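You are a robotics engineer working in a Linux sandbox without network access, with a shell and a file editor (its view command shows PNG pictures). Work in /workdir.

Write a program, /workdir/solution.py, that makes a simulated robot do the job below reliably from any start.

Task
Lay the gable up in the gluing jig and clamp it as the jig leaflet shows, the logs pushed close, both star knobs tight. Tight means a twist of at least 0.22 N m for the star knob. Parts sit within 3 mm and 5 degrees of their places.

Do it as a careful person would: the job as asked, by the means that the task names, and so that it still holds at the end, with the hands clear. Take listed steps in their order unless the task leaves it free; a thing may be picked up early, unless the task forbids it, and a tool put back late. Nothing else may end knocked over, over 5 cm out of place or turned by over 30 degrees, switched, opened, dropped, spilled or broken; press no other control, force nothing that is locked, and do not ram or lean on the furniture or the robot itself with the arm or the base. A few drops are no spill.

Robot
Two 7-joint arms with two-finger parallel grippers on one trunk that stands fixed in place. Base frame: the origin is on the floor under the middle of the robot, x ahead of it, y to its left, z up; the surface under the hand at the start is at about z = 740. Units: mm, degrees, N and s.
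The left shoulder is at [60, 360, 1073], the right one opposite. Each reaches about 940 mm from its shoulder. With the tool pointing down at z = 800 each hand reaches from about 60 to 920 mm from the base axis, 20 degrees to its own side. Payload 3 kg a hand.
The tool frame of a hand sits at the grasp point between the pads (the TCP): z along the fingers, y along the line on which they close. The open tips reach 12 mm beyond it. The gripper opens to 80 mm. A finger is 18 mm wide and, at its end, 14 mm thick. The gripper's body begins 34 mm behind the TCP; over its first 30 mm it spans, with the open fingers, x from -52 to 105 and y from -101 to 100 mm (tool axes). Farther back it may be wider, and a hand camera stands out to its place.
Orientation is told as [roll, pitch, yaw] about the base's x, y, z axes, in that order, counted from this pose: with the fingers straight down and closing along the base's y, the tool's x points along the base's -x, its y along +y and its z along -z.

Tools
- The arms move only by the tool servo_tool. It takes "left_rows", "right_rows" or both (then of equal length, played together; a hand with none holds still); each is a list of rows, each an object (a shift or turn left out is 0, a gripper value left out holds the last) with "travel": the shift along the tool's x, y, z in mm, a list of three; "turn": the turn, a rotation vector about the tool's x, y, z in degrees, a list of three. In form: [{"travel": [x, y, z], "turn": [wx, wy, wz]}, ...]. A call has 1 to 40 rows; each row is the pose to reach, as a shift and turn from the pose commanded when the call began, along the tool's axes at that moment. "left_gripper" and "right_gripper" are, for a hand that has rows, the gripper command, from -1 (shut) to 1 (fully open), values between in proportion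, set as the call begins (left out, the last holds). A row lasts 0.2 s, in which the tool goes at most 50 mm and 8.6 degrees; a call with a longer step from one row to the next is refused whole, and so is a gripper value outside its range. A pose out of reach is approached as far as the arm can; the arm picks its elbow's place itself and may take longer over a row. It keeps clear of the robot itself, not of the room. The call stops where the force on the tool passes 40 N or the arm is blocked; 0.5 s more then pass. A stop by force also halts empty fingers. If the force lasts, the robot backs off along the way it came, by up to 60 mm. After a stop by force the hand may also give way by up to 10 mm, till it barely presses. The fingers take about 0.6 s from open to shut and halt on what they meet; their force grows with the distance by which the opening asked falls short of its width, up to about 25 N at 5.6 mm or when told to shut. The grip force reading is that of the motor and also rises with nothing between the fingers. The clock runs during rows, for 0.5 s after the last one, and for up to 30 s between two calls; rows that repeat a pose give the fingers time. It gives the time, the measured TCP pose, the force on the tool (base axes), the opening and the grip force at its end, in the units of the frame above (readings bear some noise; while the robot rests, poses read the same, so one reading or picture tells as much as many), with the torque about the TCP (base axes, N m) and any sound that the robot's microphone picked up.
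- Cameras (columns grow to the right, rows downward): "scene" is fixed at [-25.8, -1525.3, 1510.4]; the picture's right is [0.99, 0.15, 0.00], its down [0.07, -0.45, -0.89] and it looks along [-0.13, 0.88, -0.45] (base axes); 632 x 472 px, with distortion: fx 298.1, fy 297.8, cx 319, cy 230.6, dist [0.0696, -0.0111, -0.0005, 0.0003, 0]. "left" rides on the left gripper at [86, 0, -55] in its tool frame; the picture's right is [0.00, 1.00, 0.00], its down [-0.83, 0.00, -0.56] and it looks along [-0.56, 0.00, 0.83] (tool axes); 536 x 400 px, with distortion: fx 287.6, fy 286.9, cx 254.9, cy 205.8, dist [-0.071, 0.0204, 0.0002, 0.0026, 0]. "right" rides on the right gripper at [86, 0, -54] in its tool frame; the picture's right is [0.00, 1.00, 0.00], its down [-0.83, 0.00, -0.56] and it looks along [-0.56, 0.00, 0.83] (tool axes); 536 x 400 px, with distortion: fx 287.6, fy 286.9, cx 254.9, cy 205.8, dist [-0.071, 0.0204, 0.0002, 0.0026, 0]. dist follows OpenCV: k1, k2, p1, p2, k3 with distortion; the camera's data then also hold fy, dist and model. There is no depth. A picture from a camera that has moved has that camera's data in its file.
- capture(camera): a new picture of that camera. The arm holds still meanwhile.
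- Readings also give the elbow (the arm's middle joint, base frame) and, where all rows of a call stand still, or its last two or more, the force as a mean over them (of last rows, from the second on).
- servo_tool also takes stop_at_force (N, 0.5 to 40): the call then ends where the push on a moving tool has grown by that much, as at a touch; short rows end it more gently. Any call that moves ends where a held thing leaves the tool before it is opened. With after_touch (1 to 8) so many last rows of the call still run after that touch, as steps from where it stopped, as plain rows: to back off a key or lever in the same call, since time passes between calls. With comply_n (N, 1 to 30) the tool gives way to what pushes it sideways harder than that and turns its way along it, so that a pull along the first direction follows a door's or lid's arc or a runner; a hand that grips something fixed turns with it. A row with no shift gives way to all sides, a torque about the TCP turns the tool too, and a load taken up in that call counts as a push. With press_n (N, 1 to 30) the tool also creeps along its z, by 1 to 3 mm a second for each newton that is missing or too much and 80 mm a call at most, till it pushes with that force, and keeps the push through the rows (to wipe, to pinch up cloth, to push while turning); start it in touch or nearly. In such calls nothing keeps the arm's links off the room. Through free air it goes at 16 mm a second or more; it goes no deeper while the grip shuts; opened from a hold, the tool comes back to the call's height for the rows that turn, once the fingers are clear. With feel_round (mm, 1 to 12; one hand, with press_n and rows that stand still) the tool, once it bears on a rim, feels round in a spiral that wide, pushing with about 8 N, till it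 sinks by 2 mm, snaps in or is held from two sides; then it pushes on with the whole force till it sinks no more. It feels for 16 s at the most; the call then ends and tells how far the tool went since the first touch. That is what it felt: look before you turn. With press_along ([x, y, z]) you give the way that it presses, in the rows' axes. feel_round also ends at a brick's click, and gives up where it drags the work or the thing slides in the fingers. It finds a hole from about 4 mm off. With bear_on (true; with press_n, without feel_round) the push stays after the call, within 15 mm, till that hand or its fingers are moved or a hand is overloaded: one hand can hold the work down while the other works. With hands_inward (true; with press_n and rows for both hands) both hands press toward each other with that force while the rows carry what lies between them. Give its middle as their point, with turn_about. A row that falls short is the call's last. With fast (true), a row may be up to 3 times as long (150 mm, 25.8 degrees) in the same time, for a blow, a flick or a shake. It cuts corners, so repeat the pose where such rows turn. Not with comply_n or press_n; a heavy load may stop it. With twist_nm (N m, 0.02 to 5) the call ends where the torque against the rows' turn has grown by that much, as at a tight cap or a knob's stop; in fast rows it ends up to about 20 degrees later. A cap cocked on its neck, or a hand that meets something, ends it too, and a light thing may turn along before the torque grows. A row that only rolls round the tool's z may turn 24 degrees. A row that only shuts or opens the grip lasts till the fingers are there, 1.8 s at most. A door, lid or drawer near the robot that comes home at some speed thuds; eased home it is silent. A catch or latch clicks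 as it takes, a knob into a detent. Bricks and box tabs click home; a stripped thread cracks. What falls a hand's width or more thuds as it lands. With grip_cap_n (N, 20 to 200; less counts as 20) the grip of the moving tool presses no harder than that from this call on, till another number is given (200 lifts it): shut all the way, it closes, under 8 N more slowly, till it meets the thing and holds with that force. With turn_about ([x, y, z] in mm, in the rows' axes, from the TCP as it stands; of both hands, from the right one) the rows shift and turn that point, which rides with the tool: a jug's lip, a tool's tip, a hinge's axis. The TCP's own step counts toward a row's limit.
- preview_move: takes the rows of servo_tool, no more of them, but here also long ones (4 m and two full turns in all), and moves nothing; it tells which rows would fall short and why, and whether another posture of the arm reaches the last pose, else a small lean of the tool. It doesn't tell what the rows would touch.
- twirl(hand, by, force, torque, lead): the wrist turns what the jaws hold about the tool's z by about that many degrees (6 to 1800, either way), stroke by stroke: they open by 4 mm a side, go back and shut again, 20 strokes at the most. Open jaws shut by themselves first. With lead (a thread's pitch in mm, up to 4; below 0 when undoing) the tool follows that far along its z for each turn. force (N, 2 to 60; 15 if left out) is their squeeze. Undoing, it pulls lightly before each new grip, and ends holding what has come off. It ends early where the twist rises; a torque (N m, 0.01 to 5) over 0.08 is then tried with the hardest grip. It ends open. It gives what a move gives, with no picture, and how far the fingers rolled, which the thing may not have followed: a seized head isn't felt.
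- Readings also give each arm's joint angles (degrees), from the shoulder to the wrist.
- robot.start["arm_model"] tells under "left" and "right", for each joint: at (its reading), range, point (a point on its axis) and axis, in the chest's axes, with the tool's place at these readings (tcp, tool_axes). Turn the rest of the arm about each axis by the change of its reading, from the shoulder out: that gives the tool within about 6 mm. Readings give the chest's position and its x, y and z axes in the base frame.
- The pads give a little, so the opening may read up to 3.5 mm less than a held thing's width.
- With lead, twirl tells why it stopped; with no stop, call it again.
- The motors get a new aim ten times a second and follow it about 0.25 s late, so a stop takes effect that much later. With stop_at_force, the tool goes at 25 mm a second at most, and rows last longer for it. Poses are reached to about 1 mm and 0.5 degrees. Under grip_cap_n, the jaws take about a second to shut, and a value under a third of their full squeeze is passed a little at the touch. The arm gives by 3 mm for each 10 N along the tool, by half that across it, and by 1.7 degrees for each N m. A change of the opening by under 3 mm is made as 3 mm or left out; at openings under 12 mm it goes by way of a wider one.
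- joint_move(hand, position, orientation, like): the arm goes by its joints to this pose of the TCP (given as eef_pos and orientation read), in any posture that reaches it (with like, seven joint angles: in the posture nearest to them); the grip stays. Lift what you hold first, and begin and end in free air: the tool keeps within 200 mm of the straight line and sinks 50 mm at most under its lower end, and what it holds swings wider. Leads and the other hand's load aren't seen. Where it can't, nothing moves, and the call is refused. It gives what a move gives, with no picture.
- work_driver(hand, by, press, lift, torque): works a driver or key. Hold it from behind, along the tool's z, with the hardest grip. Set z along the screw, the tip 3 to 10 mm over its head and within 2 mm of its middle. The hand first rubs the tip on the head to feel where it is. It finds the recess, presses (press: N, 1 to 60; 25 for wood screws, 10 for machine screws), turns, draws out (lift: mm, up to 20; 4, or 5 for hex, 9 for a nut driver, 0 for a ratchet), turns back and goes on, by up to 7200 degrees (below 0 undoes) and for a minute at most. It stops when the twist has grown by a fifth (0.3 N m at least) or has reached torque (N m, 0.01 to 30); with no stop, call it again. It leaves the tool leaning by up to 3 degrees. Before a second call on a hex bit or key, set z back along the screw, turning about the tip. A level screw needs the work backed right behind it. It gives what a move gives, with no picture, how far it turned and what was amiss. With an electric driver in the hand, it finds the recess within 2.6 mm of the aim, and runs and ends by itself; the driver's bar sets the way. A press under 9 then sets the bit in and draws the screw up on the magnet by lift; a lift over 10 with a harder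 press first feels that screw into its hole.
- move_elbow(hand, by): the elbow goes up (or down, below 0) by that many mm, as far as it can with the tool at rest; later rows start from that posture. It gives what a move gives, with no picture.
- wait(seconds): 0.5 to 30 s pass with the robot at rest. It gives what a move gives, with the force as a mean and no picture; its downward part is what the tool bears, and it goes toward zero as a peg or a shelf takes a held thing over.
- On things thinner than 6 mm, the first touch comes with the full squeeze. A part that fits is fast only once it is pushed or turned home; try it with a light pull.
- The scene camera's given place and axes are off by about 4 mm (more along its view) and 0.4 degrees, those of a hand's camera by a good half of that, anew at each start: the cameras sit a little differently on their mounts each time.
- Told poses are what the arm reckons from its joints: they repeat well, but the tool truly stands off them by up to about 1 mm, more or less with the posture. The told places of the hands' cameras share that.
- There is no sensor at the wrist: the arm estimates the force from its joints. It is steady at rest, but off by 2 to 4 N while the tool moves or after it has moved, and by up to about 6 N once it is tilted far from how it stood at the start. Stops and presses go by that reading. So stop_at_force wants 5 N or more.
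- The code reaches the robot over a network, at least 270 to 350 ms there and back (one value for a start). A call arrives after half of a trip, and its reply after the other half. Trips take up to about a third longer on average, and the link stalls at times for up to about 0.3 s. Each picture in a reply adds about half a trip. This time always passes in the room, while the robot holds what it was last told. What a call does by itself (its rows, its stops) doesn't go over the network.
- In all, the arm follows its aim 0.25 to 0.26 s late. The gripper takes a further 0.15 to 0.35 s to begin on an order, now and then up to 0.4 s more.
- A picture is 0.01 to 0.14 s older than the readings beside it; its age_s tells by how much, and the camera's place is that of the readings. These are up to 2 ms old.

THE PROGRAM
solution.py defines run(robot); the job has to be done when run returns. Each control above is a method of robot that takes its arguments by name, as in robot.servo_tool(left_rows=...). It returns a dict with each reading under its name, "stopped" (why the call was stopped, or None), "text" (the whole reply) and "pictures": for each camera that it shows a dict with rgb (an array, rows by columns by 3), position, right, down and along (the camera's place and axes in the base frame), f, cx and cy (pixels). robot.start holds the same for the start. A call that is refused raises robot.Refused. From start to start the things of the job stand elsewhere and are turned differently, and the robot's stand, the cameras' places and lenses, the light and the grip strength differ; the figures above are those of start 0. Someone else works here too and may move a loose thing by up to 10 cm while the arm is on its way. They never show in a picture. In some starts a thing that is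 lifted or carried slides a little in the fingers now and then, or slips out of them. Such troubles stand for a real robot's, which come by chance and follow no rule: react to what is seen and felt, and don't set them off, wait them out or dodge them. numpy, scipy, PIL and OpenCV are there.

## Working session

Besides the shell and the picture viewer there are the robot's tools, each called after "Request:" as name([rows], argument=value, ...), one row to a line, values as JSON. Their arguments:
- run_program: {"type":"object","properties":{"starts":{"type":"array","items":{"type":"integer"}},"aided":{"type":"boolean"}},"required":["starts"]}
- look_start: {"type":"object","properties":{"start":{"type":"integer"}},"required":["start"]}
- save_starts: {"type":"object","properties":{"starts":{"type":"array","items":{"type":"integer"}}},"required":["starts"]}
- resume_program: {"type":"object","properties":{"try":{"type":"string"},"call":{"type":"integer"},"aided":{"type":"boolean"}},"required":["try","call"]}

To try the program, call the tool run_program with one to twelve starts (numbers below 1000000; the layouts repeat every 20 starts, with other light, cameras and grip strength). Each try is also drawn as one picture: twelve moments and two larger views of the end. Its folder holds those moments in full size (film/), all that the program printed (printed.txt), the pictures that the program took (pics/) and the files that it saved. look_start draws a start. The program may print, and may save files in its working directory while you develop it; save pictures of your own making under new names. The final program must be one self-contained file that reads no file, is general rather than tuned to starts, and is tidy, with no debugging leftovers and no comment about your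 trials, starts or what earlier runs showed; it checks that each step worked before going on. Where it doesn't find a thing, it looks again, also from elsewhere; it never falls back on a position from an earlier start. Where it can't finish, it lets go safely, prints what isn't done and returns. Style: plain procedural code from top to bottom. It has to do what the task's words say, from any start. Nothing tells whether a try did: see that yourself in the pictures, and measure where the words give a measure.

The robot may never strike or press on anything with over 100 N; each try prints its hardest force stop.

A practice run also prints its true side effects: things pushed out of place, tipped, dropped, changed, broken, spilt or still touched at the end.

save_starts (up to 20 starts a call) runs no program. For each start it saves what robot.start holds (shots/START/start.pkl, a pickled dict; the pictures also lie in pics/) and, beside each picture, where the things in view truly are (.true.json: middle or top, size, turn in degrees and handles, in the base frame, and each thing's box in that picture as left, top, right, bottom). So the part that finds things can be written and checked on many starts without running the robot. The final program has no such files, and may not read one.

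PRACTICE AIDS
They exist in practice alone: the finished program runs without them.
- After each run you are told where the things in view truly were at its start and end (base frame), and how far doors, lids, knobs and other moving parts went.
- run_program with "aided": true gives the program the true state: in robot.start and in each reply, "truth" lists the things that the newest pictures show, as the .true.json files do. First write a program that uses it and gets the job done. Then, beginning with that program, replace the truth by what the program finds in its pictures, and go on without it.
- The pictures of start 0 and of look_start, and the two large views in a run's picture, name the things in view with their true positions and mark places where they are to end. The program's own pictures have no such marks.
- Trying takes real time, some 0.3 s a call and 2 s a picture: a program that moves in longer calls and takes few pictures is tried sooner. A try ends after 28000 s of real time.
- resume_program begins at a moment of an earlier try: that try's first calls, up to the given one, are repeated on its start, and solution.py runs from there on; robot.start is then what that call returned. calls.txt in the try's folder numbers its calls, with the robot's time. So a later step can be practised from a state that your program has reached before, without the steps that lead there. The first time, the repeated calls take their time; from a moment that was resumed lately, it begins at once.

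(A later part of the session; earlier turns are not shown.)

```bash
cd /workdir; cat solution.py | sed -n 1,520p
```

```text
"""Lay the gable up in the gluing jig and clamp it as the leaflet shows.

The four logs are laid and pushed home, peak first. The heel spacers, the clamping bars,
the washers and the star knobs follow, and the knobs are turned tight. Everything is
located by fitting its known edges to the hand cameras' pictures: before it is taken,
while it is held and after it is let go. Lengths are in mm, angles in degrees, forces in N.
"""
from contextlib import suppress
from types import SimpleNamespace

import cv2
import numpy as np
from scipy.optimize import least_squares
from scipy.spatial import ConvexHull
from scipy.spatial.transform import Rotation

# The table and the things on it. The jig's measures count from the middle of its base's top.
TABLE_Z = 740.0
MAP_X, MAP_Y = (150.0, 950.0), (-760.0, 760.0)
BOARD_HEIGHT, JIG_HEIGHT, PEG_HEIGHT = 9.0, 21.0, 8.0
FENCE_X, STUD_X, PIN_X, POST_Y = 8.95, 34.2, 76.2, 35.0
STUD_TOP, PIN_TOP = 41.0, 23.0
LOG_WIDTH = 19.5
LEAFLET_X = 298.0  # from the bench to the leaflets' feet
LOGS = ("peak log", "upper log", "lower log", "eaves log")
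CLAMP_PARTS = ("bar", "washer", "spacer", "knob")

# For each kind: the mix of log red, green and blue in which it stands out.
CONTRAST = {"jig": (1, 0, -1), "board": (0, 0, -1), "spacer": (1, 0, 0), "bar": (1, 0, -1),
            "washer": (0, 0, 1), "knob": (-1, 0, 0), **dict.fromkeys(LOGS, (1, 0, 0))}
# Its log of red over blue, less that of the jig's base.
TINT = {"spacer": -0.12, "bar": 0.58, "washer": -0.65, "knob": -0.65, **dict.fromkeys(LOGS, -0.27)}
# The share of its edges that must be seen for it to count as found.
FOUND = {"bar": 0.33, "spacer": 0.42, "washer": 0.48, "knob": 0.27, **dict.fromkeys(LOGS, 0.33)}
SEEN_IN_PLACE = 0.38
# Where along it the pads take it, best first: the camera must see an end or a hole.
GRIP_AT = {"peak log": (0, -15, 15), "upper log": (-8, -28, 20), "lower log": (-25, -45, 0),
           "eaves log": (-45, -65, -10), "bar": (47, 30, 60, 5), "spacer": (0,), "washer": (0,), "knob": (0,)}

# The robot.
SIDE = {"left": 1, "right": -1}
SHOULDER = np.array([60.0, 360.0, 1073.0])
NEAREST, FARTHEST = 224.0, 706.0
FINGERS_DOWN = np.diag([-1.0, 1.0, -1.0, 1.0])
FINGER_THICKNESS = 14.0
CAMERA_PLACE, WRIST_PLACE = np.array([86.0, 0.0, -55.0]), np.array([0.0, 0.0, -207.0])
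TRAVEL_Z = TABLE_Z + 105.0
TOUCH_FORCE = 7.0
KNOB_TORQUE, LAST_STROKE_TORQUE, KNOB_PITCH = 0.3, 0.38, 1.25
TRIES_PER_STEP = 14

# What the program knows as it goes along; start_job fills it.
job = SimpleNamespace()


class Mishap(Exception):
    """A step did not go as planned and has to be tried again."""


class Shortfall(Mishap):
    """The arm did not get to where it was sent."""


# ---------------------------------------------------------------- geometry

def wrap(angle):
    return (angle + 180.0) % 360.0 - 180.0


def frame(place=(0, 0, 0), angles=(0, 0, 0)):
    """4 x 4 pose from a place and roll, pitch, yaw."""
    pose = np.eye(4)
    pose[:3, :3] = Rotation.from_euler("xyz", angles, degrees=True).as_matrix()
    pose[:3, 3] = place
    return pose


def stepped(step):
    """4 x 4 pose from a shift and a rotation vector."""
    pose = np.eye(4)
    pose[:3, :3] = cv2.Rodrigues(np.radians(step[3:6]))[0]
    pose[:3, 3] = step[:3]
    return pose


def inverse(pose):
    return np.linalg.inv(pose)


def apply(pose, points):
    return np.asarray(points, float) @ pose[:3, :3].T + pose[:3, 3]


def yaw_of(pose):
    return np.degrees(np.arctan2(pose[1, 0], pose[0, 0]))


def tilt_of(pose):
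    return np.degrees(np.arccos(np.clip(pose[2, 2], -1, 1)))


def tool_frame(aim):
    """Pose of the tool for an aim [x, y, z, roll, pitch, yaw]."""
    return frame(aim[:3], aim[3:]) @ FINGERS_DOWN


def aim_of(tool, near_yaw):
    """The aim for a tool pose, with the yaw counted on from near_yaw."""
    angles = Rotation.from_matrix((tool @ FINGERS_DOWN)[:3, :3]).as_euler("xyz", degrees=True)
    angles[2] = near_yaw + wrap(angles[2] - near_yaw)
    return np.r_[tool[:3, 3], angles]


def circle(radius, x=0.0, y=0.0, lobes=0.0, count=24):
    angle = np.arange(count) * 2 * np.pi / count
    radii = radius + lobes * np.cos(6 * angle)
    return np.c_[x + radii * np.cos(angle), y + radii * np.sin(angle)]


def rectangle(x0, x1, y0, y1):
    return np.array([[x0, y0], [x1, y0], [x1, y1], [x0, y1]], float)


def extruded(outline, z0, z1):
    return np.array([[x, y, z] for x, y in outline for z in (z0, z1)])


def convex(corners):
    """The planes round some corners: inside, all of planes @ [x, y, z, 1] are negative."""
    return np.unique(np.round(ConvexHull(corners).equations, 5), axis=0)


def make_shape(prisms, holes=(), spacing=4.0):
    """A body of prisms (anticlockwise outline, foot, top) with holes through it.

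    Its edges are sampled as rows of place, direction and the normals of the two faces
    that meet there; those of a hole are short, as it does not show at a grazing angle.
    Samples of long edges weigh less, so that ends and holes count."""
    rows = []
    for index, (outline, z0, z1) in enumerate(list(prisms) + [(o[::-1], a, b) for o, a, b in holes]):
        is_hole, is_round = index >= len(prisms), len(outline) > 8
        sides = np.roll(outline, -1, axis=0) - outline
        lengths = np.linalg.norm(sides, axis=1)
        along = np.c_[sides / lengths[:, None], np.zeros(len(sides))]
        outward = np.cross(along, [0, 0, 1])
        owner = 0 if is_hole else index
        for k, corner in enumerate(outline):
            count = max(1, int(round(lengths[k] / spacing)))
            for share in (np.arange(count) + 0.5) / count:
                for z, up in ((z0, -1), (z1, 1)) if z1 - z0 > spacing else ((z1, 1),):
                    faces = [0, 0, 0.3 * up] * 2 if is_hole else [*outward[k], 0, 0, up]
                    rows.append(np.r_[corner + share * sides[k], z, along[k], faces, 0, owner, min(1, 8 / count)])
            count = 0 if is_hole else int(round((z1 - z0) / spacing))
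            for z in z0 + (np.arange(count) + 0.5) * (z1 - z0) / max(count, 1):
                rows.append(np.r_[corner, z, 0, 0, 1, outward[k], outward[k - 1], is_round, owner, 1])
    rows = np.array(rows)
    pieces = [extruded(*prism) for prism in prisms]
    return {"points": rows[:, 0:3], "tangents": rows[:, 3:6], "face_a": rows[:, 6:9],
            "face_b": rows[:, 9:12], "smooth": rows[:, 12] > 0, "owner": rows[:, 13], "weight": rows[:, 14],
            "pieces": pieces, "solids": [convex(piece) for piece in pieces],
            "corners": np.vstack(pieces), "outline": prisms[0][0], "span": prisms[0][1:],
            "round": len(prisms[0][0]) > 8}


def log_shape(length):
    """A mitred log lies along x; its short side faces +y."""
    long, short, half = length / 2, length / 2 - LOG_WIDTH, LOG_WIDTH / 2
    outline = np.array([[-long, -half], [long, -half], [short, half], [-short, half]])
    return make_shape([(outline, -7, 7)], spacing=4.5)


def jig_shape():
    """The jig's base, fence, pins and studs; the gable's peak points along x."""
    head = np.array([[FENCE_X, -35.1], [22.5, -39.4], [22.5, 39.4], [FENCE_X, 35.1]])
    wing = np.array([head[3], head[2], [-65.0, 126.7], [-65.0, 109.1]])
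    prisms = [(rectangle(-99.4, 99.4, -137.2, 137.2), -JIG_HEIGHT, 0)]
    prisms += [(outline, 0, 9.65) for outline in (head, wing, (wing * [1, -1])[::-1])]
    for y in (-POST_Y, POST_Y):
        prisms.append((circle(4, PIN_X, y, count=12), 0, PIN_TOP - 0.6))
        prisms.append((circle(4, STUD_X, y, count=12), 0, STUD_TOP - 1.5))
    return make_shape(prisms, spacing=5.0)


def finger_corners(opening, margin=0.0):
    """Corners of the four convex pieces that make the two fingers, in the tool frame."""
    pieces = []
    for side in (-1, 1):
        for levels in (((12.0 + margin, 0, 14.5, 9), (-5.5 - margin, 0, 16, 9)),
                       ((-5.5, 7, 16, 9.5), (-22, 13, 27, 11), (-36, 13, 27, 11))):
            pieces.append(np.array([[x * (half + margin), side * (opening / 2 + y), z]
                                    for z, inner, outer, half in levels for x in (-1, 1)
                                    for y in (inner - margin, outer + margin)]))
    return pieces


SHAPES = {
    "jig": jig_shape(),
    "board": make_shape([(rectangle(-150, 150, -145, 145), -BOARD_HEIGHT, 0)], spacing=10.0),
    "peg": make_shape([(circle(7), -10, 6)]),
    **{name: log_shape(109 + 2 * LOG_WIDTH * row) for row, name in enumerate(LOGS)},
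    "spacer": make_shape([(circle(13.05, count=32), -7, 7)], [(circle(4.1, count=16), -7, 7)], 3.0),
    "bar": make_shape([(rectangle(-81.8, 81.8, -10.75, 10.75), -6, 6)],
                      [(circle(4.7, x, count=16), -6, 6) for x in (26, 68)], 5.0),
    "washer": make_shape([(circle(12.1, count=32), -1.5, 1.5)], [(circle(4.5, count=16), -1.5, 1.5)]),
    "knob": make_shape([(circle(16.95, lobes=1.9, count=48), -2, 10.3), (circle(9.4), -10.5, -2)],
                       [(circle(4.7, count=20), -10.5, 10.3)], 3.0),
}
JIG_LABEL = extruded(rectangle(-95, -81, -45, 45), 0, 0.2)

# The leaflet's steps: each part and its place in the jig.
STEPS = [(name, frame((FENCE_X - LOG_WIDTH * (row + 0.5), 0, 7), (0, 0, -90))) for row, name in enumerate(LOGS)]
STEPS += [(kind, frame((x, y, z))) for kind, x, z in
          (("spacer", PIN_X, 7), ("bar", STUD_X - 26, 20), ("washer", STUD_X, 27.5), ("knob", STUD_X, 39.5))
          for y in (POST_Y, -POST_Y)]


# ---------------------------------------------------------------- fitting shapes to pictures

def make_view(picture, hand, tool, opening):
    """A picture with all that is needed to compare shapes with it."""
    camera = np.eye(4)
    camera[:3, :3] = Rotation.from_matrix(np.array([picture[k] for k in ("right", "down", "along")]).T).as_matrix()
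    camera[:3, 3] = picture["position"]
    raw = np.asarray(picture["rgb"], np.float32)
    image = cv2.GaussianBlur(raw, (0, 0), 0.8)
    slope = np.abs(cv2.Sobel(image, cv2.CV_32F, 1, 1, ksize=3)).mean(axis=2)
    back = inverse(tool)
    return {"hand": hand, "camera": camera, "tool": tool, "opening": opening, "image": image,
            "noise": 0.15 + 0.25 * float(np.median(slope)),
            "lens": (picture["f"], picture.get("fy", picture["f"]), picture["cx"], picture["cy"],
                     *picture.get("dist", (0, 0, 0, 0, 0))),
            "fingers": [convex(piece) @ back for piece in finger_corners(opening, 1.0)]}


def camera_of(view):
    """The camera's true pose: the told one, corrected for how it sits on its mount."""
    return view["camera"] @ job.mount[view["hand"]]


def pixels(view, local):
    """Picture coordinates of points given in the camera's frame."""
    fx, fy, cx, cy, k1, k2, p1, p2, k3 = view["lens"]
    depth = np.maximum(local[..., 2], 1.0)
    x, y = np.clip(local[..., 0] / depth, -1.5, 1.5), np.clip(local[..., 1] / depth, -1.5, 1.5)
    r = x * x + y * y
    gain = 1 + r * (k1 + r * (k2 + r * k3))
    return np.stack([fx * (x * gain + 2 * p1 * x * y + p2 * (r + 2 * x * x)) + cx,
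                     fy * (y * gain + p1 * (r + 2 * y * y) + 2 * p2 * x * y) + cy], axis=-1)


def project(view, points):
    return pixels(view, apply(inverse(camera_of(view)), points))


def in_picture(view, at, margin=3):
    height, width = view["image"].shape[:2]
    return np.all((at > margin) & (at < [width - 1 - margin, height - 1 - margin]), axis=-1)


def sample(image, at):
    at = at.astype(np.float32)
    return cv2.remap(image, at[..., 0], at[..., 1], cv2.INTER_LINEAR, borderMode=cv2.BORDER_REPLICATE)


def hidden_by(planes, points, eye):
    """Which points have the convex solid between them and the eye."""
    near = points @ planes[:, :3].T + planes[:, 3]
    far = planes[:, :3] @ eye + planes[:, 3]
    crossing = near / np.where(np.abs(near - far) < 1e-9, 1e-9, near - far)
    enters = np.where(near > 0, np.where(far < near, crossing, 9.0), 0.0).max(axis=1)
    leaves = np.where((near <= 0) & (far > 0), crossing, 1.0).min(axis=1)
    return leaves - enters > 0.004


def solids_of(things):
    return [planes @ inverse(thing.pose) for thing in things for planes in SHAPES[thing.kind]["solids"]]


def visible_edges(view, kind, pose, others=()):
    """Indices of the shape's edge samples that this view can show."""
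    shape = SHAPES[kind]
    eye = camera_of(view)[:3, 3]
    local_eye = apply(inverse(pose), eye)
    sight = local_eye - shape["points"]
    sight /= np.linalg.norm(sight, axis=1)[:, None]
    a, b = (shape["face_a"] * sight).sum(axis=1), (shape["face_b"] * sight).sum(axis=1)
    shown = np.where(shape["smooth"], a * b < 0, (a > 0.1) | (b > 0.1))
    points = apply(pose, shape["points"])
    index = np.flatnonzero(shown & in_picture(view, project(view, points)))
    if len(shape["solids"]) > 1:
        for owner, planes in enumerate(shape["solids"]):
            index = index[(shape["owner"][index] == owner) | ~hidden_by(planes, shape["points"][index], local_eye)]
    for planes in list(others) + view["fingers"]:
        index = index[~hidden_by(planes, points[index], eye)]
    return index


def find_edges(view, at, normal, span):
    """How far along each normal the picture has its edge, and how sure that is (0 to 1)."""
    offsets = np.arange(-np.ceil(span) - 3, np.ceil(span) + 4)
    line = at[:, None] + offsets[None, :, None] * normal[:, None]
    tangent = (normal[:, ::-1] * [1, -1])[:, None]
    left, middle, right = (sample(view["image"], line + shift * tangent) for shift in (-1.3, 0, 1.3))
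    profile = (left + middle + right) / 3
    slope = np.linalg.norm(profile[:, 2:] - profile[:, :-2], axis=2) / 2
    askew = np.linalg.norm(right - left, axis=2)[:, 1:-1] / 2.6
    before, peak, after = slope[:, 1:-3], slope[:, 2:-2], slope[:, 3:-1]
    floor = np.minimum(slope[:, :-4], slope[:, 4:])
    clear = np.maximum(peak - floor, 0) / (view["noise"] + 0.01 * profile[:, 3:-3].mean(axis=2))
    square = np.exp(-4 * (askew[:, 2:-2] / (peak + 1e-6)) ** 2)
    sure = (peak >= before) * (peak > after) * square * clear ** 2 / (clear ** 2 + 4)
    where = offsets[3:-3] + 0.5 * (before - after) / np.minimum(before - 2 * peak + after, -1e-6)
    best = np.argmax(sure * np.log(2 + clear) * np.exp(-np.minimum((where / span) ** 2, 50)), axis=1)
    rows = np.arange(len(at))
    return np.clip(where[rows, best], -span - 1, span + 1), sure[rows, best]


def edge_terms(view, kind, pose, index, span):
    """Misses of the edge samples, their sureness, and their change with a step of the camera."""
    shape = SHAPES[kind]
    to_camera = inverse(camera_of(view)) @ pose
    local = apply(to_camera, shape["points"][index])
    moved = pixels(view, local + 0.1 * np.r_[np.zeros((1, 3)), np.eye(3)][:, None])
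    change = np.moveaxis(moved[1:] - moved[0], 0, 2) * 10
    tangent = np.einsum("nij,nj->ni", change, shape["tangents"][index] @ to_camera[:3, :3].T)
    normal = tangent[:, ::-1] * [1, -1] / (np.linalg.norm(tangent, axis=1)[:, None] + 1e-9)
    miss, sure = find_edges(view, moved[0], normal, span)
    pull = np.einsum("ni,nij->nj", normal, change)
    return miss, sure, local, pull, to_camera


def fit(views, kind, start, slack, others=(), spans=(6, 6, 4, 4, 2.5, 2.5, 1.5), axes=None, mount_slack=None):
    """Fit a shape's pose to the edges in the views, searching so many pixels (spans) in turn.

    slack is how far the pose may plausibly be from start, along and about the given axes
    (the base's if none). With mount_slack the camera's seat on its mount is fitted as well."""
    hand = views[0]["hand"]
    pivot = np.eye(4) if axes is None else axes.copy()
    pivot[:3, 3] = start[:3, 3]
    prior = 1 / np.r_[slack, np.full(6, 1e-6) if mount_slack is None else mount_slack] ** 2
    total, pose, mount = np.zeros(12), start, job.mount[hand]
    for count, span in enumerate(spans):
        if count % 2 == 0:
            shown = [visible_edges(view, kind, pose, others) for view in views]
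        matrix, vector = np.diag(prior), -prior * total
        for view, index in zip(views, shown):
            if len(index) < 8:
                continue
            miss, sure, local, pull, to_camera = edge_terms(view, kind, pose, index, span)
            turn = camera_of(view)[:3, :3].T @ pivot[:3, :3]
            lever = np.radians(np.cross(local - to_camera[:3, 3], pull))
            rows = np.c_[pull @ turn, lever @ turn, -pull, -np.radians(np.cross(local, pull))]
            weight = sure / (1 + (2.5 * miss / span) ** 2) ** 2
            matrix += rows.T @ (rows * weight[:, None])
            vector += rows.T @ (weight * miss)
        total += np.linalg.solve(matrix, vector)
        pose = pivot @ stepped(total[:6]) @ inverse(pivot) @ start
        if mount_slack is not None:
            job.mount[hand] = mount @ stepped(total[6:])
    return pose


def sides_of(kind, pose):
    """The groups of a shape's edges of which each must be seen: ends and length, or a washer's hole and rim."""
    shape = SHAPES[kind]
    if kind == "washer":
        hole = np.linalg.norm(shape["points"], axis=1) < 8
        return [hole, ~hole]
    if not shape["round"]:
        crosswise, lengthwise = np.abs(shape["tangents"][:, 0]) < 0.9, [1, 0, 0]
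    elif abs(pose[2, 2]) < 0.6:
        crosswise, lengthwise = shape["tangents"][:, 2] > 0.9, np.cross(pose[2, :3], [0, 0, 1])
    else:
        return [np.s_[:]]
    return [~crosswise] + [crosswise & (side * shape["points"] @ lengthwise > 0) for side in (-1, 1)]


def support(views, kind, pose, others=(), whole=False):
    """The share of a shape's edges that the views bear out; with whole, its weakest side counts too."""
    shape = SHAPES[kind]
    seen, expected = np.zeros((2, len(shape["points"])))
    for view in views:
        index = visible_edges(view, kind, pose, others)
        if len(index) >= 8:
            miss, sure = edge_terms(view, kind, pose, index, 1.5)[:2]
            seen[index] += sure * np.exp(-0.5 * (miss / 0.9) ** 2) * shape["weight"][index]
            expected[index] += shape["weight"][index]
    share = seen.sum() / max(expected.sum(), 25)
    if whole:
        share = np.sqrt(share * min(seen[side].sum() / max(expected[side].sum(), 4) for side in sides_of(kind, pose)))
    return share


def best_fit(views, kind, starts, slack, others=(), whole=False, **options):
    """The best of the fits from several starting poses, as a thing with a kind, pose and score."""
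    poses = [fit(views, kind, start, slack, others, **options) for start in starts]
    scores = [support(views, kind, pose, others, whole) for pose in poses]
    return SimpleNamespace(kind=kind, pose=poses[np.argmax(scores)], score=max(scores), views=views)


# ---------------------------------------------------------------- finding things

def grid(step):
    """The x and y of a map of the work area: x grows along its rows, y down its columns."""
    return np.meshgrid(np.arange(MAP_X[0], MAP_X[1], step), np.arange(MAP_Y[0], MAP_Y[1], step))


def height_map(things, margin=0):
    """The height of the table and the things on it, mm by mm, with each widened by margin."""
    heights = np.full(grid(1.0)[0].shape, job.table_z, np.float32)
    pieces = [apply(thing.pose, piece) for thing in things for piece in SHAPES[thing.kind]["pieces"]]
    for corners in sorted(pieces, key=lambda piece: piece[:, 2].max()):
        hull = cv2.convexHull(np.round((corners[:, :2] - [MAP_X[0], MAP_Y[0]]) * 16).astype(np.int32))
        cv2.fillConvexPoly(heights, hull, float(corners[:, 2].max()), shift=4)
    return cv2.dilate(heights, cv2.getStructuringElement(cv2.MORPH_ELLIPSE, (2 * margin + 1,) * 2))


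def map_cells(points):
    """The rows and the columns of points in a height map."""
    return tuple(np.round(np.clip(points[:, axis], low, high - 1) - low).astype(int)
                 for axis, (low, high) in ((1, MAP_Y), (0, MAP_X)))


def height_at(heights, points):
    return heights[map_cells(points)]


def placed_things():
    return [SimpleNamespace(kind=STEPS[step][0], pose=job.jig @ place) for step, place in job.placed.items()]


def all_things(but=None):
    things = [SimpleNamespace(kind="jig", pose=job.jig)] + list(job.boards.values()) + job.pegs
    return things + placed_things() + [part for part in job.loose if part is not but]


def top_view(view, height, depth=MAP_X, left_out=()):
    """The slopes (x + iy) of the picture's log colours as laid on a level plane, and where it shows that."""
    x, y = grid(2.0)
    at = project(view, np.dstack([x, y, np.full_like(x, height)]))
    free = np.ones(view["image"].shape[:2], np.uint8)
    for piece in [apply(view["tool"], piece) for piece in finger_corners(view["opening"], 1.0)] + list(left_out):
        cv2.fillConvexPoly(free, cv2.convexHull(project(view, piece).astype(np.int32)), 0)
    colours = cv2.GaussianBlur(sample(np.log(view["image"] + 4), at), (0, 0), 1.0)
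    shown = in_picture(view, at, 5) & (cv2.erode(sample(free, at), np.ones((5, 5))) > 0)
    slopes = np.gradient(colours, axis=1) + 1j * np.gradient(colours, axis=0)
    return slopes, shown & (x > depth[0]) & (x < depth[1])


def outline_stamp(outline, yaw, radius):
    """The slopes round a turned outline on the map, with its ends as strong as its sides."""
    half = int(radius / 2) + 6
    area = np.zeros((2 * half + 1, 2 * half + 1), np.uint8)
    corners = outline @ frame(angles=(0, 0, yaw))[:2, :2].T / 2 + half
    cv2.fillPoly(area, [np.round(corners * 16).astype(np.int32)], 255, shift=4)
    area, turn = cv2.GaussianBlur(area.astype(np.float32), (0, 0), 1.2), np.exp(1j * np.radians(yaw))
    slopes = (np.gradient(area, axis=1) + 1j * np.gradient(area, axis=0)) / turn
    return (slopes.real / np.abs(slopes.real).sum() + 1j * slopes.imag / np.abs(slopes.imag).sum()) * turn / 2


def outline_matches(kind, tipped, signed, unsigned):
    """How well a kind's outline, lying flat or tipped, matches the edges all over the map, yaw by yaw.

    The round parts glint, so their rims and holes are also sought among edges of any colour and sign."""
    def match(edges, stamp):
        return sum(cv2.filter2D(np.float32(half(edges)), -1, np.float32(half(stamp)), borderType=cv2.BORDER_CONSTANT)
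                   for half in (np.real, np.imag))

    outline = SHAPES[kind]["outline"]
    radius = np.linalg.norm(outline, axis=1).max()
    if kind == "washer" or (SHAPES[kind]["round"] and not tipped):
        for narrowing, yaw in [(1, 0)] + [(0.75, yaw) for yaw in (0, 45, 90, 135)] * tipped:
            rim, hole = (outline_stamp(circle(size) * [1, narrowing], yaw, radius) for size in (radius, 4.5))
            both = sum(share * stamp ** 2 / (np.abs(stamp) + 1e-9) for share, stamp in ((0.67, rim), (0.33, hole)))
            yield np.maximum(match(signed, rim) * (not tipped), match(unsigned, both)), 0
    else:
        outline = rectangle(outline[:, 0].min(), outline[:, 0].max(), -8, 8) if tipped else outline
        for yaw in np.arange(0, 360 if kind in LOGS and not tipped else 180, 360 / radius):
            yield match(signed, outline_stamp(outline, yaw, radius)), yaw


def spot(top_views, kind, count, allowed=True, tipped=False):
    """The likeliest places [x, y, yaw] of a thing's outline in the top views, where the map allows it."""
    seen = sum(shown.astype(np.float32) for _, shown in top_views)
    left, top, width, height = cv2.boundingRect((seen > 0).astype(np.uint8))
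    box = np.s_[top:top + height, left:left + width]
    if not np.any((seen > 0) & allowed):
        return []
    signed = unsigned = 0
    for slopes, shown in top_views:
        share, own = shown[box] / np.maximum(seen[box], 1), slopes[box] @ np.float32(CONTRAST[kind])
        signed = signed + share * own / np.sqrt(np.abs(own) ** 2 + 0.003)
        strength = (np.abs(slopes[box]) ** 2).sum(axis=2) + (0.001 if tipped else 0.006)
        unsigned = unsigned + share * (slopes[box] ** 2).sum(axis=2) / strength
    best, best_yaw = np.zeros((2, height, width), np.float32)
    for match, yaw in outline_matches(kind, tipped, signed, unsigned):
        best_yaw[match > best] = yaw
        best = np.maximum(best, match)
    best *= ((seen > 0) & allowed)[box]
    x, y = (values[box] for values in grid(2.0))
    places = []
    while len(places) < count and best.max() > 0.25:
        peak = np.unravel_index(np.argmax(best), best.shape)
        places.append((x[peak], y[peak], best_yaw[peak]))
        best[np.hypot(x - x[peak], y - y[peak]) < 22] = 0
    return places


def attitudes(kind, yaw, by_a_step):
    """How a part may lie: flat, and otherwise. Only by a step can it lean."""
    turns = [frame(angles=(0, 0, turn)) for turn in {"bar": (0, 180), "knob": (0, 30)}.get(kind, (0,))]
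    flat = [(0, 0, yaw)] + [(0, 180, yaw)] * (kind == "knob")
    if SHAPES[kind]["round"]:
        tilts = {"spacer": [90], "knob": [37, 90], "washer": [50]}[kind] + [22] * by_a_step
        tipped = [(0, tilt, yaw + way) for tilt in tilts for way in range(0, 360, 45)]
    else:
        tipped = [(roll, 0, yaw) for roll in [-90, 90] + [-30, 0, 30] * by_a_step]
    return [[frame(angles=angles) @ turn for angles in group for turn in turns] for group in (flat, tipped)]
```

```bash
cd /workdir; cat solution.py | sed -n 520,1000p
```

```text
def settled(kind, pose, heights):
    """The pose in which a part comes to rest as it sinks; a log or bar may slope along its length."""
    across, poses = np.cross([0, 0, 1], pose[:3, 0]), []
    for slope in [0] if SHAPES[kind]["round"] else range(-21, 22, 3):
        sloped = pose.copy()
        sloped[:3, :3] = stepped(np.r_[0, 0, 0, slope * across])[:3, :3] @ pose[:3, :3]
        points = apply(sloped, SHAPES[kind]["points"])
        sloped[2, 3] += np.percentile(height_at(heights, points) - points[:, 2], 75 if SHAPES[kind]["round"] else 99)
        poses.append(sloped)
    return min(poses, key=lambda sloped: sloped[2, 3])


def identify(views, kind, x, y, yaw, heights):
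    """The pose in which a part near x, y best explains the views."""
    def standing(turned, level):
        return frame((x, y, level - apply(turned, shape["corners"])[:, 2].min())) @ turned

    shape = SHAPES[kind]
    under = height_at(heights, apply(frame((x, y, 0), (0, 0, yaw)), shape["points"] * [1.05, 1.3, 1]))
    by_a_step = int(np.ptp(under) > 3 or kind == "washer")
    levels = set(np.percentile(under, (0, 50, 85, 100), method="nearest"))
    levels |= {level + PEG_HEIGHT for level in levels if kind == "washer"}
    flat, tipped = attitudes(kind, yaw, by_a_step)
    guesses = [(standing(turned, level), [5, 5, 0.7, 0.4, 0.4, 8]) for turned in flat for level in levels]
    for turned in tipped:
        starts = [standing(turned, np.mean(under))]
        starts += [settled(kind, starts[0], heights)] if np.ptp(under) > 3 else []
        guesses += [(start, [5, 5, 4, 12, 12, 12] if by_a_step else [5, 5, 0.7, 1, 1, 12]) for start in starts]
    parts, others = [], solids_near(x, y)
    for start, slack in guesses:
        part = best_fit(views, kind, [start], slack, others, whole=True, spans=(8, 8, 5, 4, 2.5, 2.5, 1.5))
        part.score *= resting_well(part, heights) * (1.0 if slack[3] < 1 else 0.9 if tilt_of(part.pose) < 55 else 0.85)
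        parts.append(part)
    return max(parts, key=lambda part: part.score)


def solids_near(x, y):
    """The placed parts above the logs, where they may hide a part at x, y."""
    return solids_of(thing for thing in placed_things()
                     if thing.kind in CLAMP_PARTS and np.hypot(*(thing.pose[:2, 3] - (x, y))) < 90)


def resting_well(part, heights):
    """1 for a part that lies on what is under it; less as it sinks into that or floats."""
    points = apply(part.pose, SHAPES[part.kind]["points"])
    gaps = points[:, 2] - height_at(heights, points)
    floats = gaps.min() - (PEG_HEIGHT + 3) * (part.kind == "washer")
    sinks = -np.percentile(gaps, {"knob": 3, "washer": 20}.get(part.kind, 10))
    return np.exp(-(max(sinks - 3, floats - 3, 0) / 4) ** 2)


def identify_again(views, part):
    """Try all the ways a part may lie once more, now centred on it."""
    heights = height_map(all_things(but=part))
    again = identify(views, part.kind, *part.pose[:2, 3], yaw_of(part.pose), heights)
    same = best_fit(views, part.kind, [part.pose], slack_of(part), solids_near(*part.pose[:2, 3]), whole=True)
    same.score *= 0.9 * resting_well(same, heights)
    return max(again, same, key=lambda part: part.score)


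def slack_of(part):
    """How far a closer look may shift and turn a part that has been found."""
    return [3, 3, 0.7, 0.3, 0.3, 4] if not 2 < tilt_of(part.pose) < 178 else [3, 3, 3, 6, 6, 6]


def tints(views, kind, pose, inset):
    """The logs of red over blue where the views show a thing, a little inside its edges."""
    colours = [np.ones((1, 3))]
    for view in views:
        points = SHAPES[kind]["points"][visible_edges(view, kind, pose)] * inset
        if len(points):
            colours.append(sample(view["image"], project(view, apply(pose, points))[None])[0])
    red, _, blue = np.log(np.vstack(colours) + 4).T
    return red - blue


def likeness(views, kind, pose, closely=False):
    """1 where the views show the right colour for a part at this pose, less where they do not.

    Looked at closely, a knob also has to have that colour all over."""
    off = tints(views, kind, pose, 0.7) - job.jig_tint[views[0]["hand"]] - TINT[kind]
    evenness = min(0.4 + 0.8 * np.mean(np.abs(off) < 0.17), 1) if closely and kind == "knob" else 1
    return evenness * np.exp(-(max(abs(np.median(off)) - 0.3, 0) / 0.25) ** 2)


def candidates(views, kind):
    """Where a part may be: flat or tipped, on the table, a board or something higher, or on its post.

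    A leaning washer looks round from one side only, so it is sought view by view."""
    known, thickness = job.loose + placed_things(), np.ptp(SHAPES[kind]["span"])
    around, parts = height_map(all_things(), 20)[::2, ::2], height_map(known, 2)[::2, ::2]
    fittings = [apply(job.jig, piece) for piece in SHAPES["jig"]["pieces"][1:] * (kind != "washer") + [JIG_LABEL]]
    tried, taken = [], [part.pose[:2, 3] for part in known if part.kind == kind]
    groups = [[view] for view in views] if kind == "washer" else [views]
    for tipped, group in [(False, views)] + [(True, group) for group in groups]:
        for height in (21, 35, 49, 63):
            level = job.table_z + height
            tops = [top_view(view, level, job.jig[0, 3] + np.array([-270, 195]), fittings) for view in group]
            room = (around > level - 23) & (parts < level + 5 - thickness)
            for x, y, yaw in spot(tops, kind, 5 if tipped or height > 21 else 11, room, tipped):
                is_new = (all(np.abs(np.subtract(other, (x, y, yaw))).max() > 4 for other in tried)
                          and all(np.hypot(*(place - (x, y))) > 10 for place in taken))
                if is_new and likeness(views, kind, frame((x, y, level - thickness / 2), (0, 0, yaw))) > 0.3:
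                    tried.append((x, y, yaw))
                    yield x, y, yaw
    awaited, place = STEPS[len(job.placed)]
    if kind == awaited and SHAPES[kind]["round"]:
        yield *(job.jig @ place)[:2, 3], 0


def least_score(kind):
    """The score from which a part counts as found. It falls while searches show none clearly."""
    return FOUND[kind] * max(1 - 0.1 * job.poor_searches, 0.6)


def is_clear(part):
    return part.score > FOUND[part.kind] + 0.1


def count_missing(kind):
    return sum(name == kind for name, _ in STEPS[len(job.placed):]) - sum(part.kind == kind for part in job.loose)


def parts_seen(views, kind):
    """What may be the missing parts of a kind in the views, with their scores."""
    heights, missing = height_map(all_things()), count_missing(kind)
    parts = []
    for x, y, yaw in candidates(views, kind):
        part = identify(views, kind, x, y, yaw, heights)
        if part.score > 0.6 * least_score(kind):
            part = identify_again(views, part)
            in_a_leaflet = intrusion(part.pose[None, :3, 3]) > 0
            part.score *= likeness(views, kind, part.pose, closely=True)
            part.score *= 0.85 ** times_doubted(part) * 0.55 ** in_a_leaflet
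            parts = [other for other in parts if distance(other, part) > 12 or other.score > part.score]
            if part.score > least_score(kind) and all(distance(other, part) > 12 for other in parts):
                parts.append(part)
        if sum(part.score > FOUND[kind] + 0.2 for part in parts) >= missing:
            break
    return parts


def note_parts(parts):
    """Add parts to the loose ones, best first, as far as they are missing and there is room for them."""
    for part in sorted(parts, key=lambda part: FOUND[part.kind] - part.score):
        if count_missing(part.kind) > 0 and resting_well(part, height_map(all_things())) > 0.2:
            job.loose.append(part)


def find_parts(views, kinds):
    """Add the loose parts of these kinds that the views show to those that are known; clear ones come first."""
    unclear = [part for part in job.loose if not is_clear(part)]
    job.loose = [part for part in job.loose if is_clear(part)]
    for kind in kinds:
        parts = parts_seen(views, kind) if count_missing(kind) else []
        note_parts(part for part in parts if is_clear(part))
        unclear += [part for part in parts if not is_clear(part)]
    note_parts(unclear)


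def distance(thing, other):
    return np.linalg.norm(thing.pose[:3, 3] - other.pose[:3, 3])


def times_doubted(part):
    """How often a closer look has failed to show such a part at this place."""
    return sum(other.kind == part.kind and distance(other, part) < 6 for other in job.doubted)


def find_board(views, side):
    """Note the board on that side of the jig, if the views show it."""
    tops = [top_view(view, job.table_z + BOARD_HEIGHT) for view in views]
    starts = [frame((x, y, job.table_z + BOARD_HEIGHT), (0, 0, yaw + turn))
              for x, y, yaw in spot(tops, "board", 1) for turn in (0, 90)]
    if starts:
        board = best_fit(views, "board", starts, [5, 5, 0.5, 0.1, 0.1, 3])
        if board.score > 0.25:
            job.boards[side] = board


def find_open_table(views):
    """Note where along the row of leaflets the views show only the bare, blue table."""
    ys = np.arange(*MAP_Y)
    points = np.c_[np.full_like(ys, job.bench[0] + LEAFLET_X + 40), ys, np.full_like(ys, job.table_z)]
    for view in views:
        at = project(view, points)
        red, _, blue = np.log(sample(view["image"], at[None])[0] + 4).T
        bare = in_picture(view, at) & (red - blue < job.jig_tint[view["hand"]] - 0.8)
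        job.no_leaflet |= np.convolve(bare, np.ones(41), "same") > 40


# ---------------------------------------------------------------- planning

def shoulder_of(hand):
    return SHOULDER * [1, SIDE[hand], 1]


def stretch(hand, tool):
    """How far the arm has to stretch for a tool pose; its last joint sits 88 mm off the tool's axis."""
    wrist = apply(tool, WRIST_PLACE) - shoulder_of(hand)
    along = wrist @ tool[:3, 2]
    return np.hypot(along, np.linalg.norm(wrist - along * tool[:3, 2]) - 88)


def strain(hand, tool):
    """The aim that gives a tool pose, and how awkward that is for the arm (infinite if out of reach)."""
    x, y, _ = tool[:3, 3] - shoulder_of(hand)
    bearing = np.degrees(np.arctan2(y, x))
    middle = bearing - 45 * SIDE[hand]
    aim = aim_of(tool, middle)
    length = stretch(hand, tool)
    from_other_arm = np.linalg.norm((apply(tool, WRIST_PLACE) - shoulder_of(hand) * [1, -1, 1])[:2])
    if not NEAREST < length < FARTHEST or from_other_arm < 200:
        return aim, np.inf
    near_a_limit = max(length - FARTHEST + 15, NEAREST + 20 - length, 235 - from_other_arm, 0)
    return aim, (0.004 * abs(aim[5] - bearing) + 0.12 * max(abs(aim[5] - middle) - 145, 0) + 0.02 * abs(bearing)
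                 + 0.1 * near_a_limit + 0.03 * tilt_of(tool @ FINGERS_DOWN))


def within_reach(hand, aim):
    """The aim, drawn toward the shoulder as far as needed."""
    aim = np.array(aim, float)
    while stretch(hand, tool_frame(aim)) > FARTHEST - 10:
        aim[:2] += 0.02 * (shoulder_of(hand)[:2] - aim[:2])
    return aim


def eased(hand, aim):
    """The aim, with the hand leant away from the shoulder as far as the elbow needs."""
    axis = np.cross([0, 0, 1], aim[:3] - shoulder_of(hand))
    lean = Rotation.from_rotvec(axis / np.linalg.norm(axis) * 0.5, degrees=True).as_matrix()
    tool = tool_frame(aim)
    while stretch(hand, tool) < NEAREST and tool[2, 2] < -0.5:
        tool[:3, :3] = lean @ tool[:3, :3]
    return aim_of(tool, aim[5])


def camera_aim(hand, place, pitch):
    """The aim that puts the hand's camera at a place, looking forward and down."""
    aim = np.r_[0, 0, 0, 0, pitch, 0.0]
    aim[:3] = place - apply(tool_frame(aim), CAMERA_PLACE)
    return within_reach(hand, aim)


def hand_points(opening):
    """Points on the undersides of the fingers, the gripper's body, its camera and the wrist."""
    def patch(x0, x1, y0, y1, z, step):
        xs, ys = (np.linspace(a, b, int(np.ceil((b - a) / step)) + 1) for a, b in ((x0, x1), (y0, y1)))
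        return [[x, y, z] for x in xs for y in ys]

    inner = opening / 2
    finger = (patch(-9, 9, inner, inner + FINGER_THICKNESS, 12, 3.5) + patch(-9, 9, inner + 15, inner + 15, 2, 6)
              + patch(-10, 10, inner + 17, inner + 17, -6, 5) + patch(-11, 11, inner + 22, inner + 27, -18, 6))
    body = (patch(-21, 21, -103, 103, -31, 7) + patch(-54, -25, -21, 21, -40, 7) + patch(70, 110, -46, 46, -44, 8)
            + patch(-62, 62, -62, 62, -110, 62) + patch(-75, 75, -75, 75, -220, 75))
    return np.vstack([finger, np.array(finger) * [1, -1, 1], body])


def rise_needed(heights, points):
    return max(float(np.max(height_at(heights, points) + 1.0 - points[:, 2])), 0.0)


def intrusion(points):
    """How far points reach into the room behind the jig where the leaflets lean back."""
    beyond = points[:, 0] - 0.72 * (points[:, 2] - job.table_z) - job.bench[0] - LEAFLET_X
    return float(np.max(beyond * ~job.no_leaflet[map_cells(points)[0]], initial=0))


def on_edge(kind, pose):
    return not SHAPES[kind]["round"] and abs(pose[2, 1]) > 0.8


def top_outward(part):
    """A part's pose. A log on its edge has likely rolled off its board, so its top face looks away from that."""
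    to_board = (job.boards.get(1, part).pose - part.pose)[:3, 3]
    swapped = part.kind in LOGS and on_edge(part.kind, part.pose) and part.pose[:3, 2] @ to_board > 0
    return part.pose @ frame(angles=(0, 180 * swapped, 0))


def grips(part):
    """Ways to take a part: tool poses, each with the line that the pads are to cover and a cost."""
    shape = SHAPES[part.kind]
    foot, top = shape["span"]
    pose = part.pose @ frame((0, 0, (foot + top) / 2))
    width, half = np.ptp(shape["outline"][:, 1]), (top - foot) / 2
    if on_edge(part.kind, pose):
        pose, width, half = pose @ frame(angles=(-90 * np.sign(pose[2, 1]), 0, 0)), 2 * half, width / 2
    leaning = tilt_of(pose) > 5
    pitches = (0, 12, -12, 24, -24) + tuple(range(-180, 180, 12) if leaning else ())
    for rank, offset in enumerate(GRIP_AT[part.kind]):
        line = apply(pose, np.linspace([offset, 0, -half], [offset, 0, half], 15))
        for spin in range(0, 360, 15 if shape["round"] else 180):
            for pitch in set(pitches):
                for roll in (0,) if shape["round"] else (0, -5, 5, -10, 10, -15, 15):
                    tool = pose @ frame((offset, 0, 0), (roll, pitch, spin)) @ frame((0, 0, 8)) @ FINGERS_DOWN
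                    askew, stays_tipped = abs(roll) + min(abs(pitch), 30), max(pitch - 28, -50 - pitch, 0)
                    if tool[2, 2] < -0.6:
                        yield tool, line, width, 0.7 * rank + 0.1 * askew + 0.3 * stays_tipped


def held_pose(kind, tool, pose):
    """A part's pose in the tool frame once the pads have centred it and squared it up."""
    held = inverse(tool) @ pose
    held[1, 3] = 0.0
    if SHAPES[kind]["round"]:
        across = np.array([0.0, 1.0, 0.0]) - held[1, 2] * held[:3, 2]
    else:
        across = held[:3, 1 + np.argmax(np.abs(held[1, 1:3]))]
    across = across * np.sign(across[1]) / np.linalg.norm(across)
    held[:3, :3] = Rotation.align_vectors([[0, 1, 0]], [across])[0].as_matrix() @ held[:3, :3]
    return held


def plan_placing(hand, kind, held, place, heights, from_yaw=None):
    """The best aim for holding a part at its place, and its cost (infinite if there is none)."""
    best = None, np.inf
    if kind == "knob" and held[2, 2] > -np.cos(np.radians(5)):
        return best
    points = hand_points(np.ptp(SHAPES[kind]["outline"][:, 1]) + 7)
    may_drop = 7 if kind == "washer" else 2
    for spin in range(0, 360, 15) if SHAPES[kind]["round"] else [0]:
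        tool = place @ frame(angles=(0, 0, spin)) @ inverse(held)
        aim, cost = strain(hand, tool)
        cost += 0.6 * intrusion(apply(tool, points)) + (0 if from_yaw is None else 0.003 * abs(aim[5] - from_yaw))
        if cost < best[1] and tool[2, 2] < -0.75 and rise_needed(heights, apply(tool, points)) < may_drop:
            best = aim, cost
    return best


def apart(tool, other):
    """How much two poses of the hand differ, at its grasp point, camera or wrist."""
    marks = [np.zeros(3), CAMERA_PLACE, WRIST_PLACE]
    return np.linalg.norm(apply(tool, marks) - apply(other, marks), axis=1).max()


def plan_grasp(part, step, hands=tuple(SIDE)):
    """The best way to take a part, counting how it can then be put in its place; None if there is none."""
    others = all_things(but=part)
    rooms = [(7.0, height_map(others, 4), 0.0), (2.5, height_map(others, 1), 2.5)]
    options = []
    for ideal, line, width, cost in grips(part):
        for gap, heights, cramped in rooms:
            points = apply(ideal, hand_points(width + 2 * gap))
            tool = frame((0, 0, rise_needed(heights, points))) @ ideal
            x, _, z = apply(inverse(tool), line).T
            covered = np.mean((np.abs(x) < 8.5) & (z > -5.5) & (z < 12))
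            for hand in hands if covered > 0.05 and intrusion(points) < 6 + 8 * job.drags else ():
                aim, awkward = strain(hand, tool)
                total = cost + cramped + awkward + 25 * max(0.7 - covered, 0) + 0.6 * intrusion(points)
                total += sum(max(6 - apart(tool, failed.tool) / 20, 0)
                             for failed in job.failed_grasps if failed.hand == hand)
                options.append(SimpleNamespace(hand=hand, aim=aim, tool=tool, width=width, opening=width + 2 * gap,
                                               shallow=covered < 0.35, cost=total))
    best, heights = None, height_map(others, 1)
    for option in sorted(options, key=lambda option: option.cost):
        if option.cost >= (np.inf if best is None else best.cost):
            break
        held = held_pose(part.kind, option.tool, part.pose)
        option.cost += min(plan_placing(option.hand, part.kind, held, set_down_pose(step), heights)[1], 14)
        if best is None or option.cost < best.cost:
            best = option
    return best


def plan_drag(part):
    """For a hemmed-in part: a hand, its aim on the part's top, and the shift that brings it into the open."""
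    others = all_things(but=part)
    heights, surroundings = height_map(others, 0), height_map(others, 20)
    points = apply(part.pose, SHAPES[part.kind]["points"])
    foot, top = points[:, 2].min(), points[:, 2].max()

    def hindrance(shift):
        blocked = np.mean([height_at(heights, points + share * shift) > foot + 3 for share in (0.3, 0.6, 1)])
        off_the_table = part.pose[0, 3] + shift[0] < job.bench[0] - 30 and shift[0] < 0
        crowded = np.mean(height_at(surroundings, points + shift) > foot + 3)
        return 5 * blocked + crowded + off_the_table + intrusion(points + shift + [70, 0, 0]) / 15

    shift = min(np.c_[circle(30.0), np.zeros(24)], key=hindrance)
    options = []
    for hand in SIDE:
        for turn in range(0, 360, 30):
            tool = tool_frame(np.r_[part.pose[:2, 3] + 0.1 * shift[:2], top + 12, 0, 0, yaw_of(part.pose) + turn])
            aim, cost = strain(hand, tool)
            room = apply(tool, hand_points(0))
            options.append((cost + rise_needed(heights, room) + intrusion(room) + (turn % 180 != 90), hand, aim))
    cost, hand, aim = min(options, key=lambda option: option[0])
    if cost == np.inf:
        raise Mishap(f"the {part.kind} is out of reach")
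    return hand, aim, shift


def set_down_pose(step):
    """Where a step's part is let go: a log short of its place, to leave room for the finger."""
    kind, place = STEPS[step]
    return job.jig @ frame((-23 * (kind in LOGS), 0, 0)) @ place


def plan_setting_aside(hand, kind, held):
    """The aim that stands a held part as upright as can be on the bench, between the boards."""
    heights = height_map(all_things(), 10)
    shape, options = SHAPES[kind], []
    points = hand_points(np.ptp(shape["outline"][:, 1]) + 20)
    for y in (0, -40, 40, -80, 80, -120, 120):
        for yaw in (0, 90, -90) if shape["round"] else (90, -90):
            for pitch in range(-30, 54, 3):
                tool = tool_frame([0, 0, 0, 0, pitch, yaw])
                pose = tool @ held
                corners = apply(pose, shape["corners"]) - [*pose[:2, 3], 0]
                shift = frame(job.bench + [-8 - pose[0, 3], y - pose[1, 3], -corners[:, 2].min()])
                drop = max(rise_needed(heights, apply(shift @ tool, points)),
                           rise_needed(heights, apply(shift @ pose, shape["points"])) - 1)
                aim, cost = strain(hand, frame((0, 0, drop)) @ shift @ tool)
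                slant = tilt_of(pose) if shape["round"] else np.degrees(np.arcsin(abs(pose[2, 0])))
                astray = max(np.abs(corners[:, 1] + y).max() - 150, 0)
                options.append((cost + 0.2 * slant + drop + astray + 0.01 * abs(y), aim))
    return min(options, key=lambda option: option[0])[1]


# ---------------------------------------------------------------- moving and looking

def told_aim(hand):
    """The hand's pose as read, with the yaw counted on through the wrist's whole range."""
    aim = np.r_[job.reply[f"{hand}_eef_pos"], job.reply[f"{hand}_orientation"]].astype(float)
    joints = job.reply[f"{hand}_joint angles"]
    near = (joints[6] + joints[4] * np.cos(np.radians(joints[5])) - joints[0] - joints[2]) * SIDE[hand]
    aim[5] = near + wrap(aim[5] - near)
    return aim


def opening_of(hand):
    return job.reply[f"{hand}_gripper_width"]


def raised(aim, by):
    return np.asarray(aim, float) + [0, 0, by, 0, 0, 0]


def play(hand, aims, opening=None, **options):
    """Send one call of rows through the aims, and tell whether it was stopped."""
    back = inverse(tool_frame(job.aim[hand]))
    steps = [back @ tool_frame(aim) for aim in aims]
    options[f"{hand}_rows"] = [{"travel": step[:3, 3].tolist(),
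                                "turn": Rotation.from_matrix(step[:3, :3]).as_rotvec(degrees=True).tolist()}
                               for step in steps]
    if opening is not None:
        options[f"{hand}_gripper"] = float(np.clip(opening / 40 - 1, -1, 1))
    job.reply = job.robot.servo_tool(**options)
    error = told_aim(hand) - aims[-1]
    ran_freely = not job.reply["stopped"] and "press_n" not in options
    job.aim[hand] = aims[-1] + 0.2 * error if ran_freely and np.abs(error).max() < 2.5 else told_aim(hand)
    if job.held and opening is None and opening_of(hand) < job.held.width - 5:
        kind, job.held = job.held.kind, None
        raise Mishap(f"the {kind} slipped out of the fingers")
    if ran_freely and np.abs(error).max() > 5:
        raise Shortfall(f"the {hand} arm did not get there")
    return bool(job.reply["stopped"])


def rows_between(start, goal, pace, turn):
    """How many rows a move takes, with so much shift and turn in each."""
    roll, pitch, yaw = np.abs(goal - start)[3:]
    return int(np.ceil(max(np.linalg.norm((goal - start)[:3]) / pace, np.hypot(roll + yaw, pitch) / turn, 1)))


def glide(hand, *goals, opening=None, pace=45.0):
    """Move through free air, easing into and out of each goal."""
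    aims, here = [job.aim[hand]], job.aim[hand]
    for goal in goals:
        if np.abs(goal - here).max() > 0.05 or len(aims) == 1:
            shares = np.r_[0.5, np.ones(rows_between(here, goal, pace, 7.5) - 1), 0.5]
            for share in np.cumsum(shares) / shares.sum():
                aim = eased(hand, here + (goal - here) * share)
                aims += list(np.linspace(aims[-1], aim, rows_between(aims[-1], aim, 48, 8) + 1)[1:])
        here = goal
    for first in range(1, len(aims), 40):
        if play(hand, aims[first:first + 40], opening if first == 1 else None):
            raise Mishap(f"the {hand} hand was stopped on its way: {job.reply['stopped'][:90]}")


def creep(hand, *goals, pace=2.0):
```

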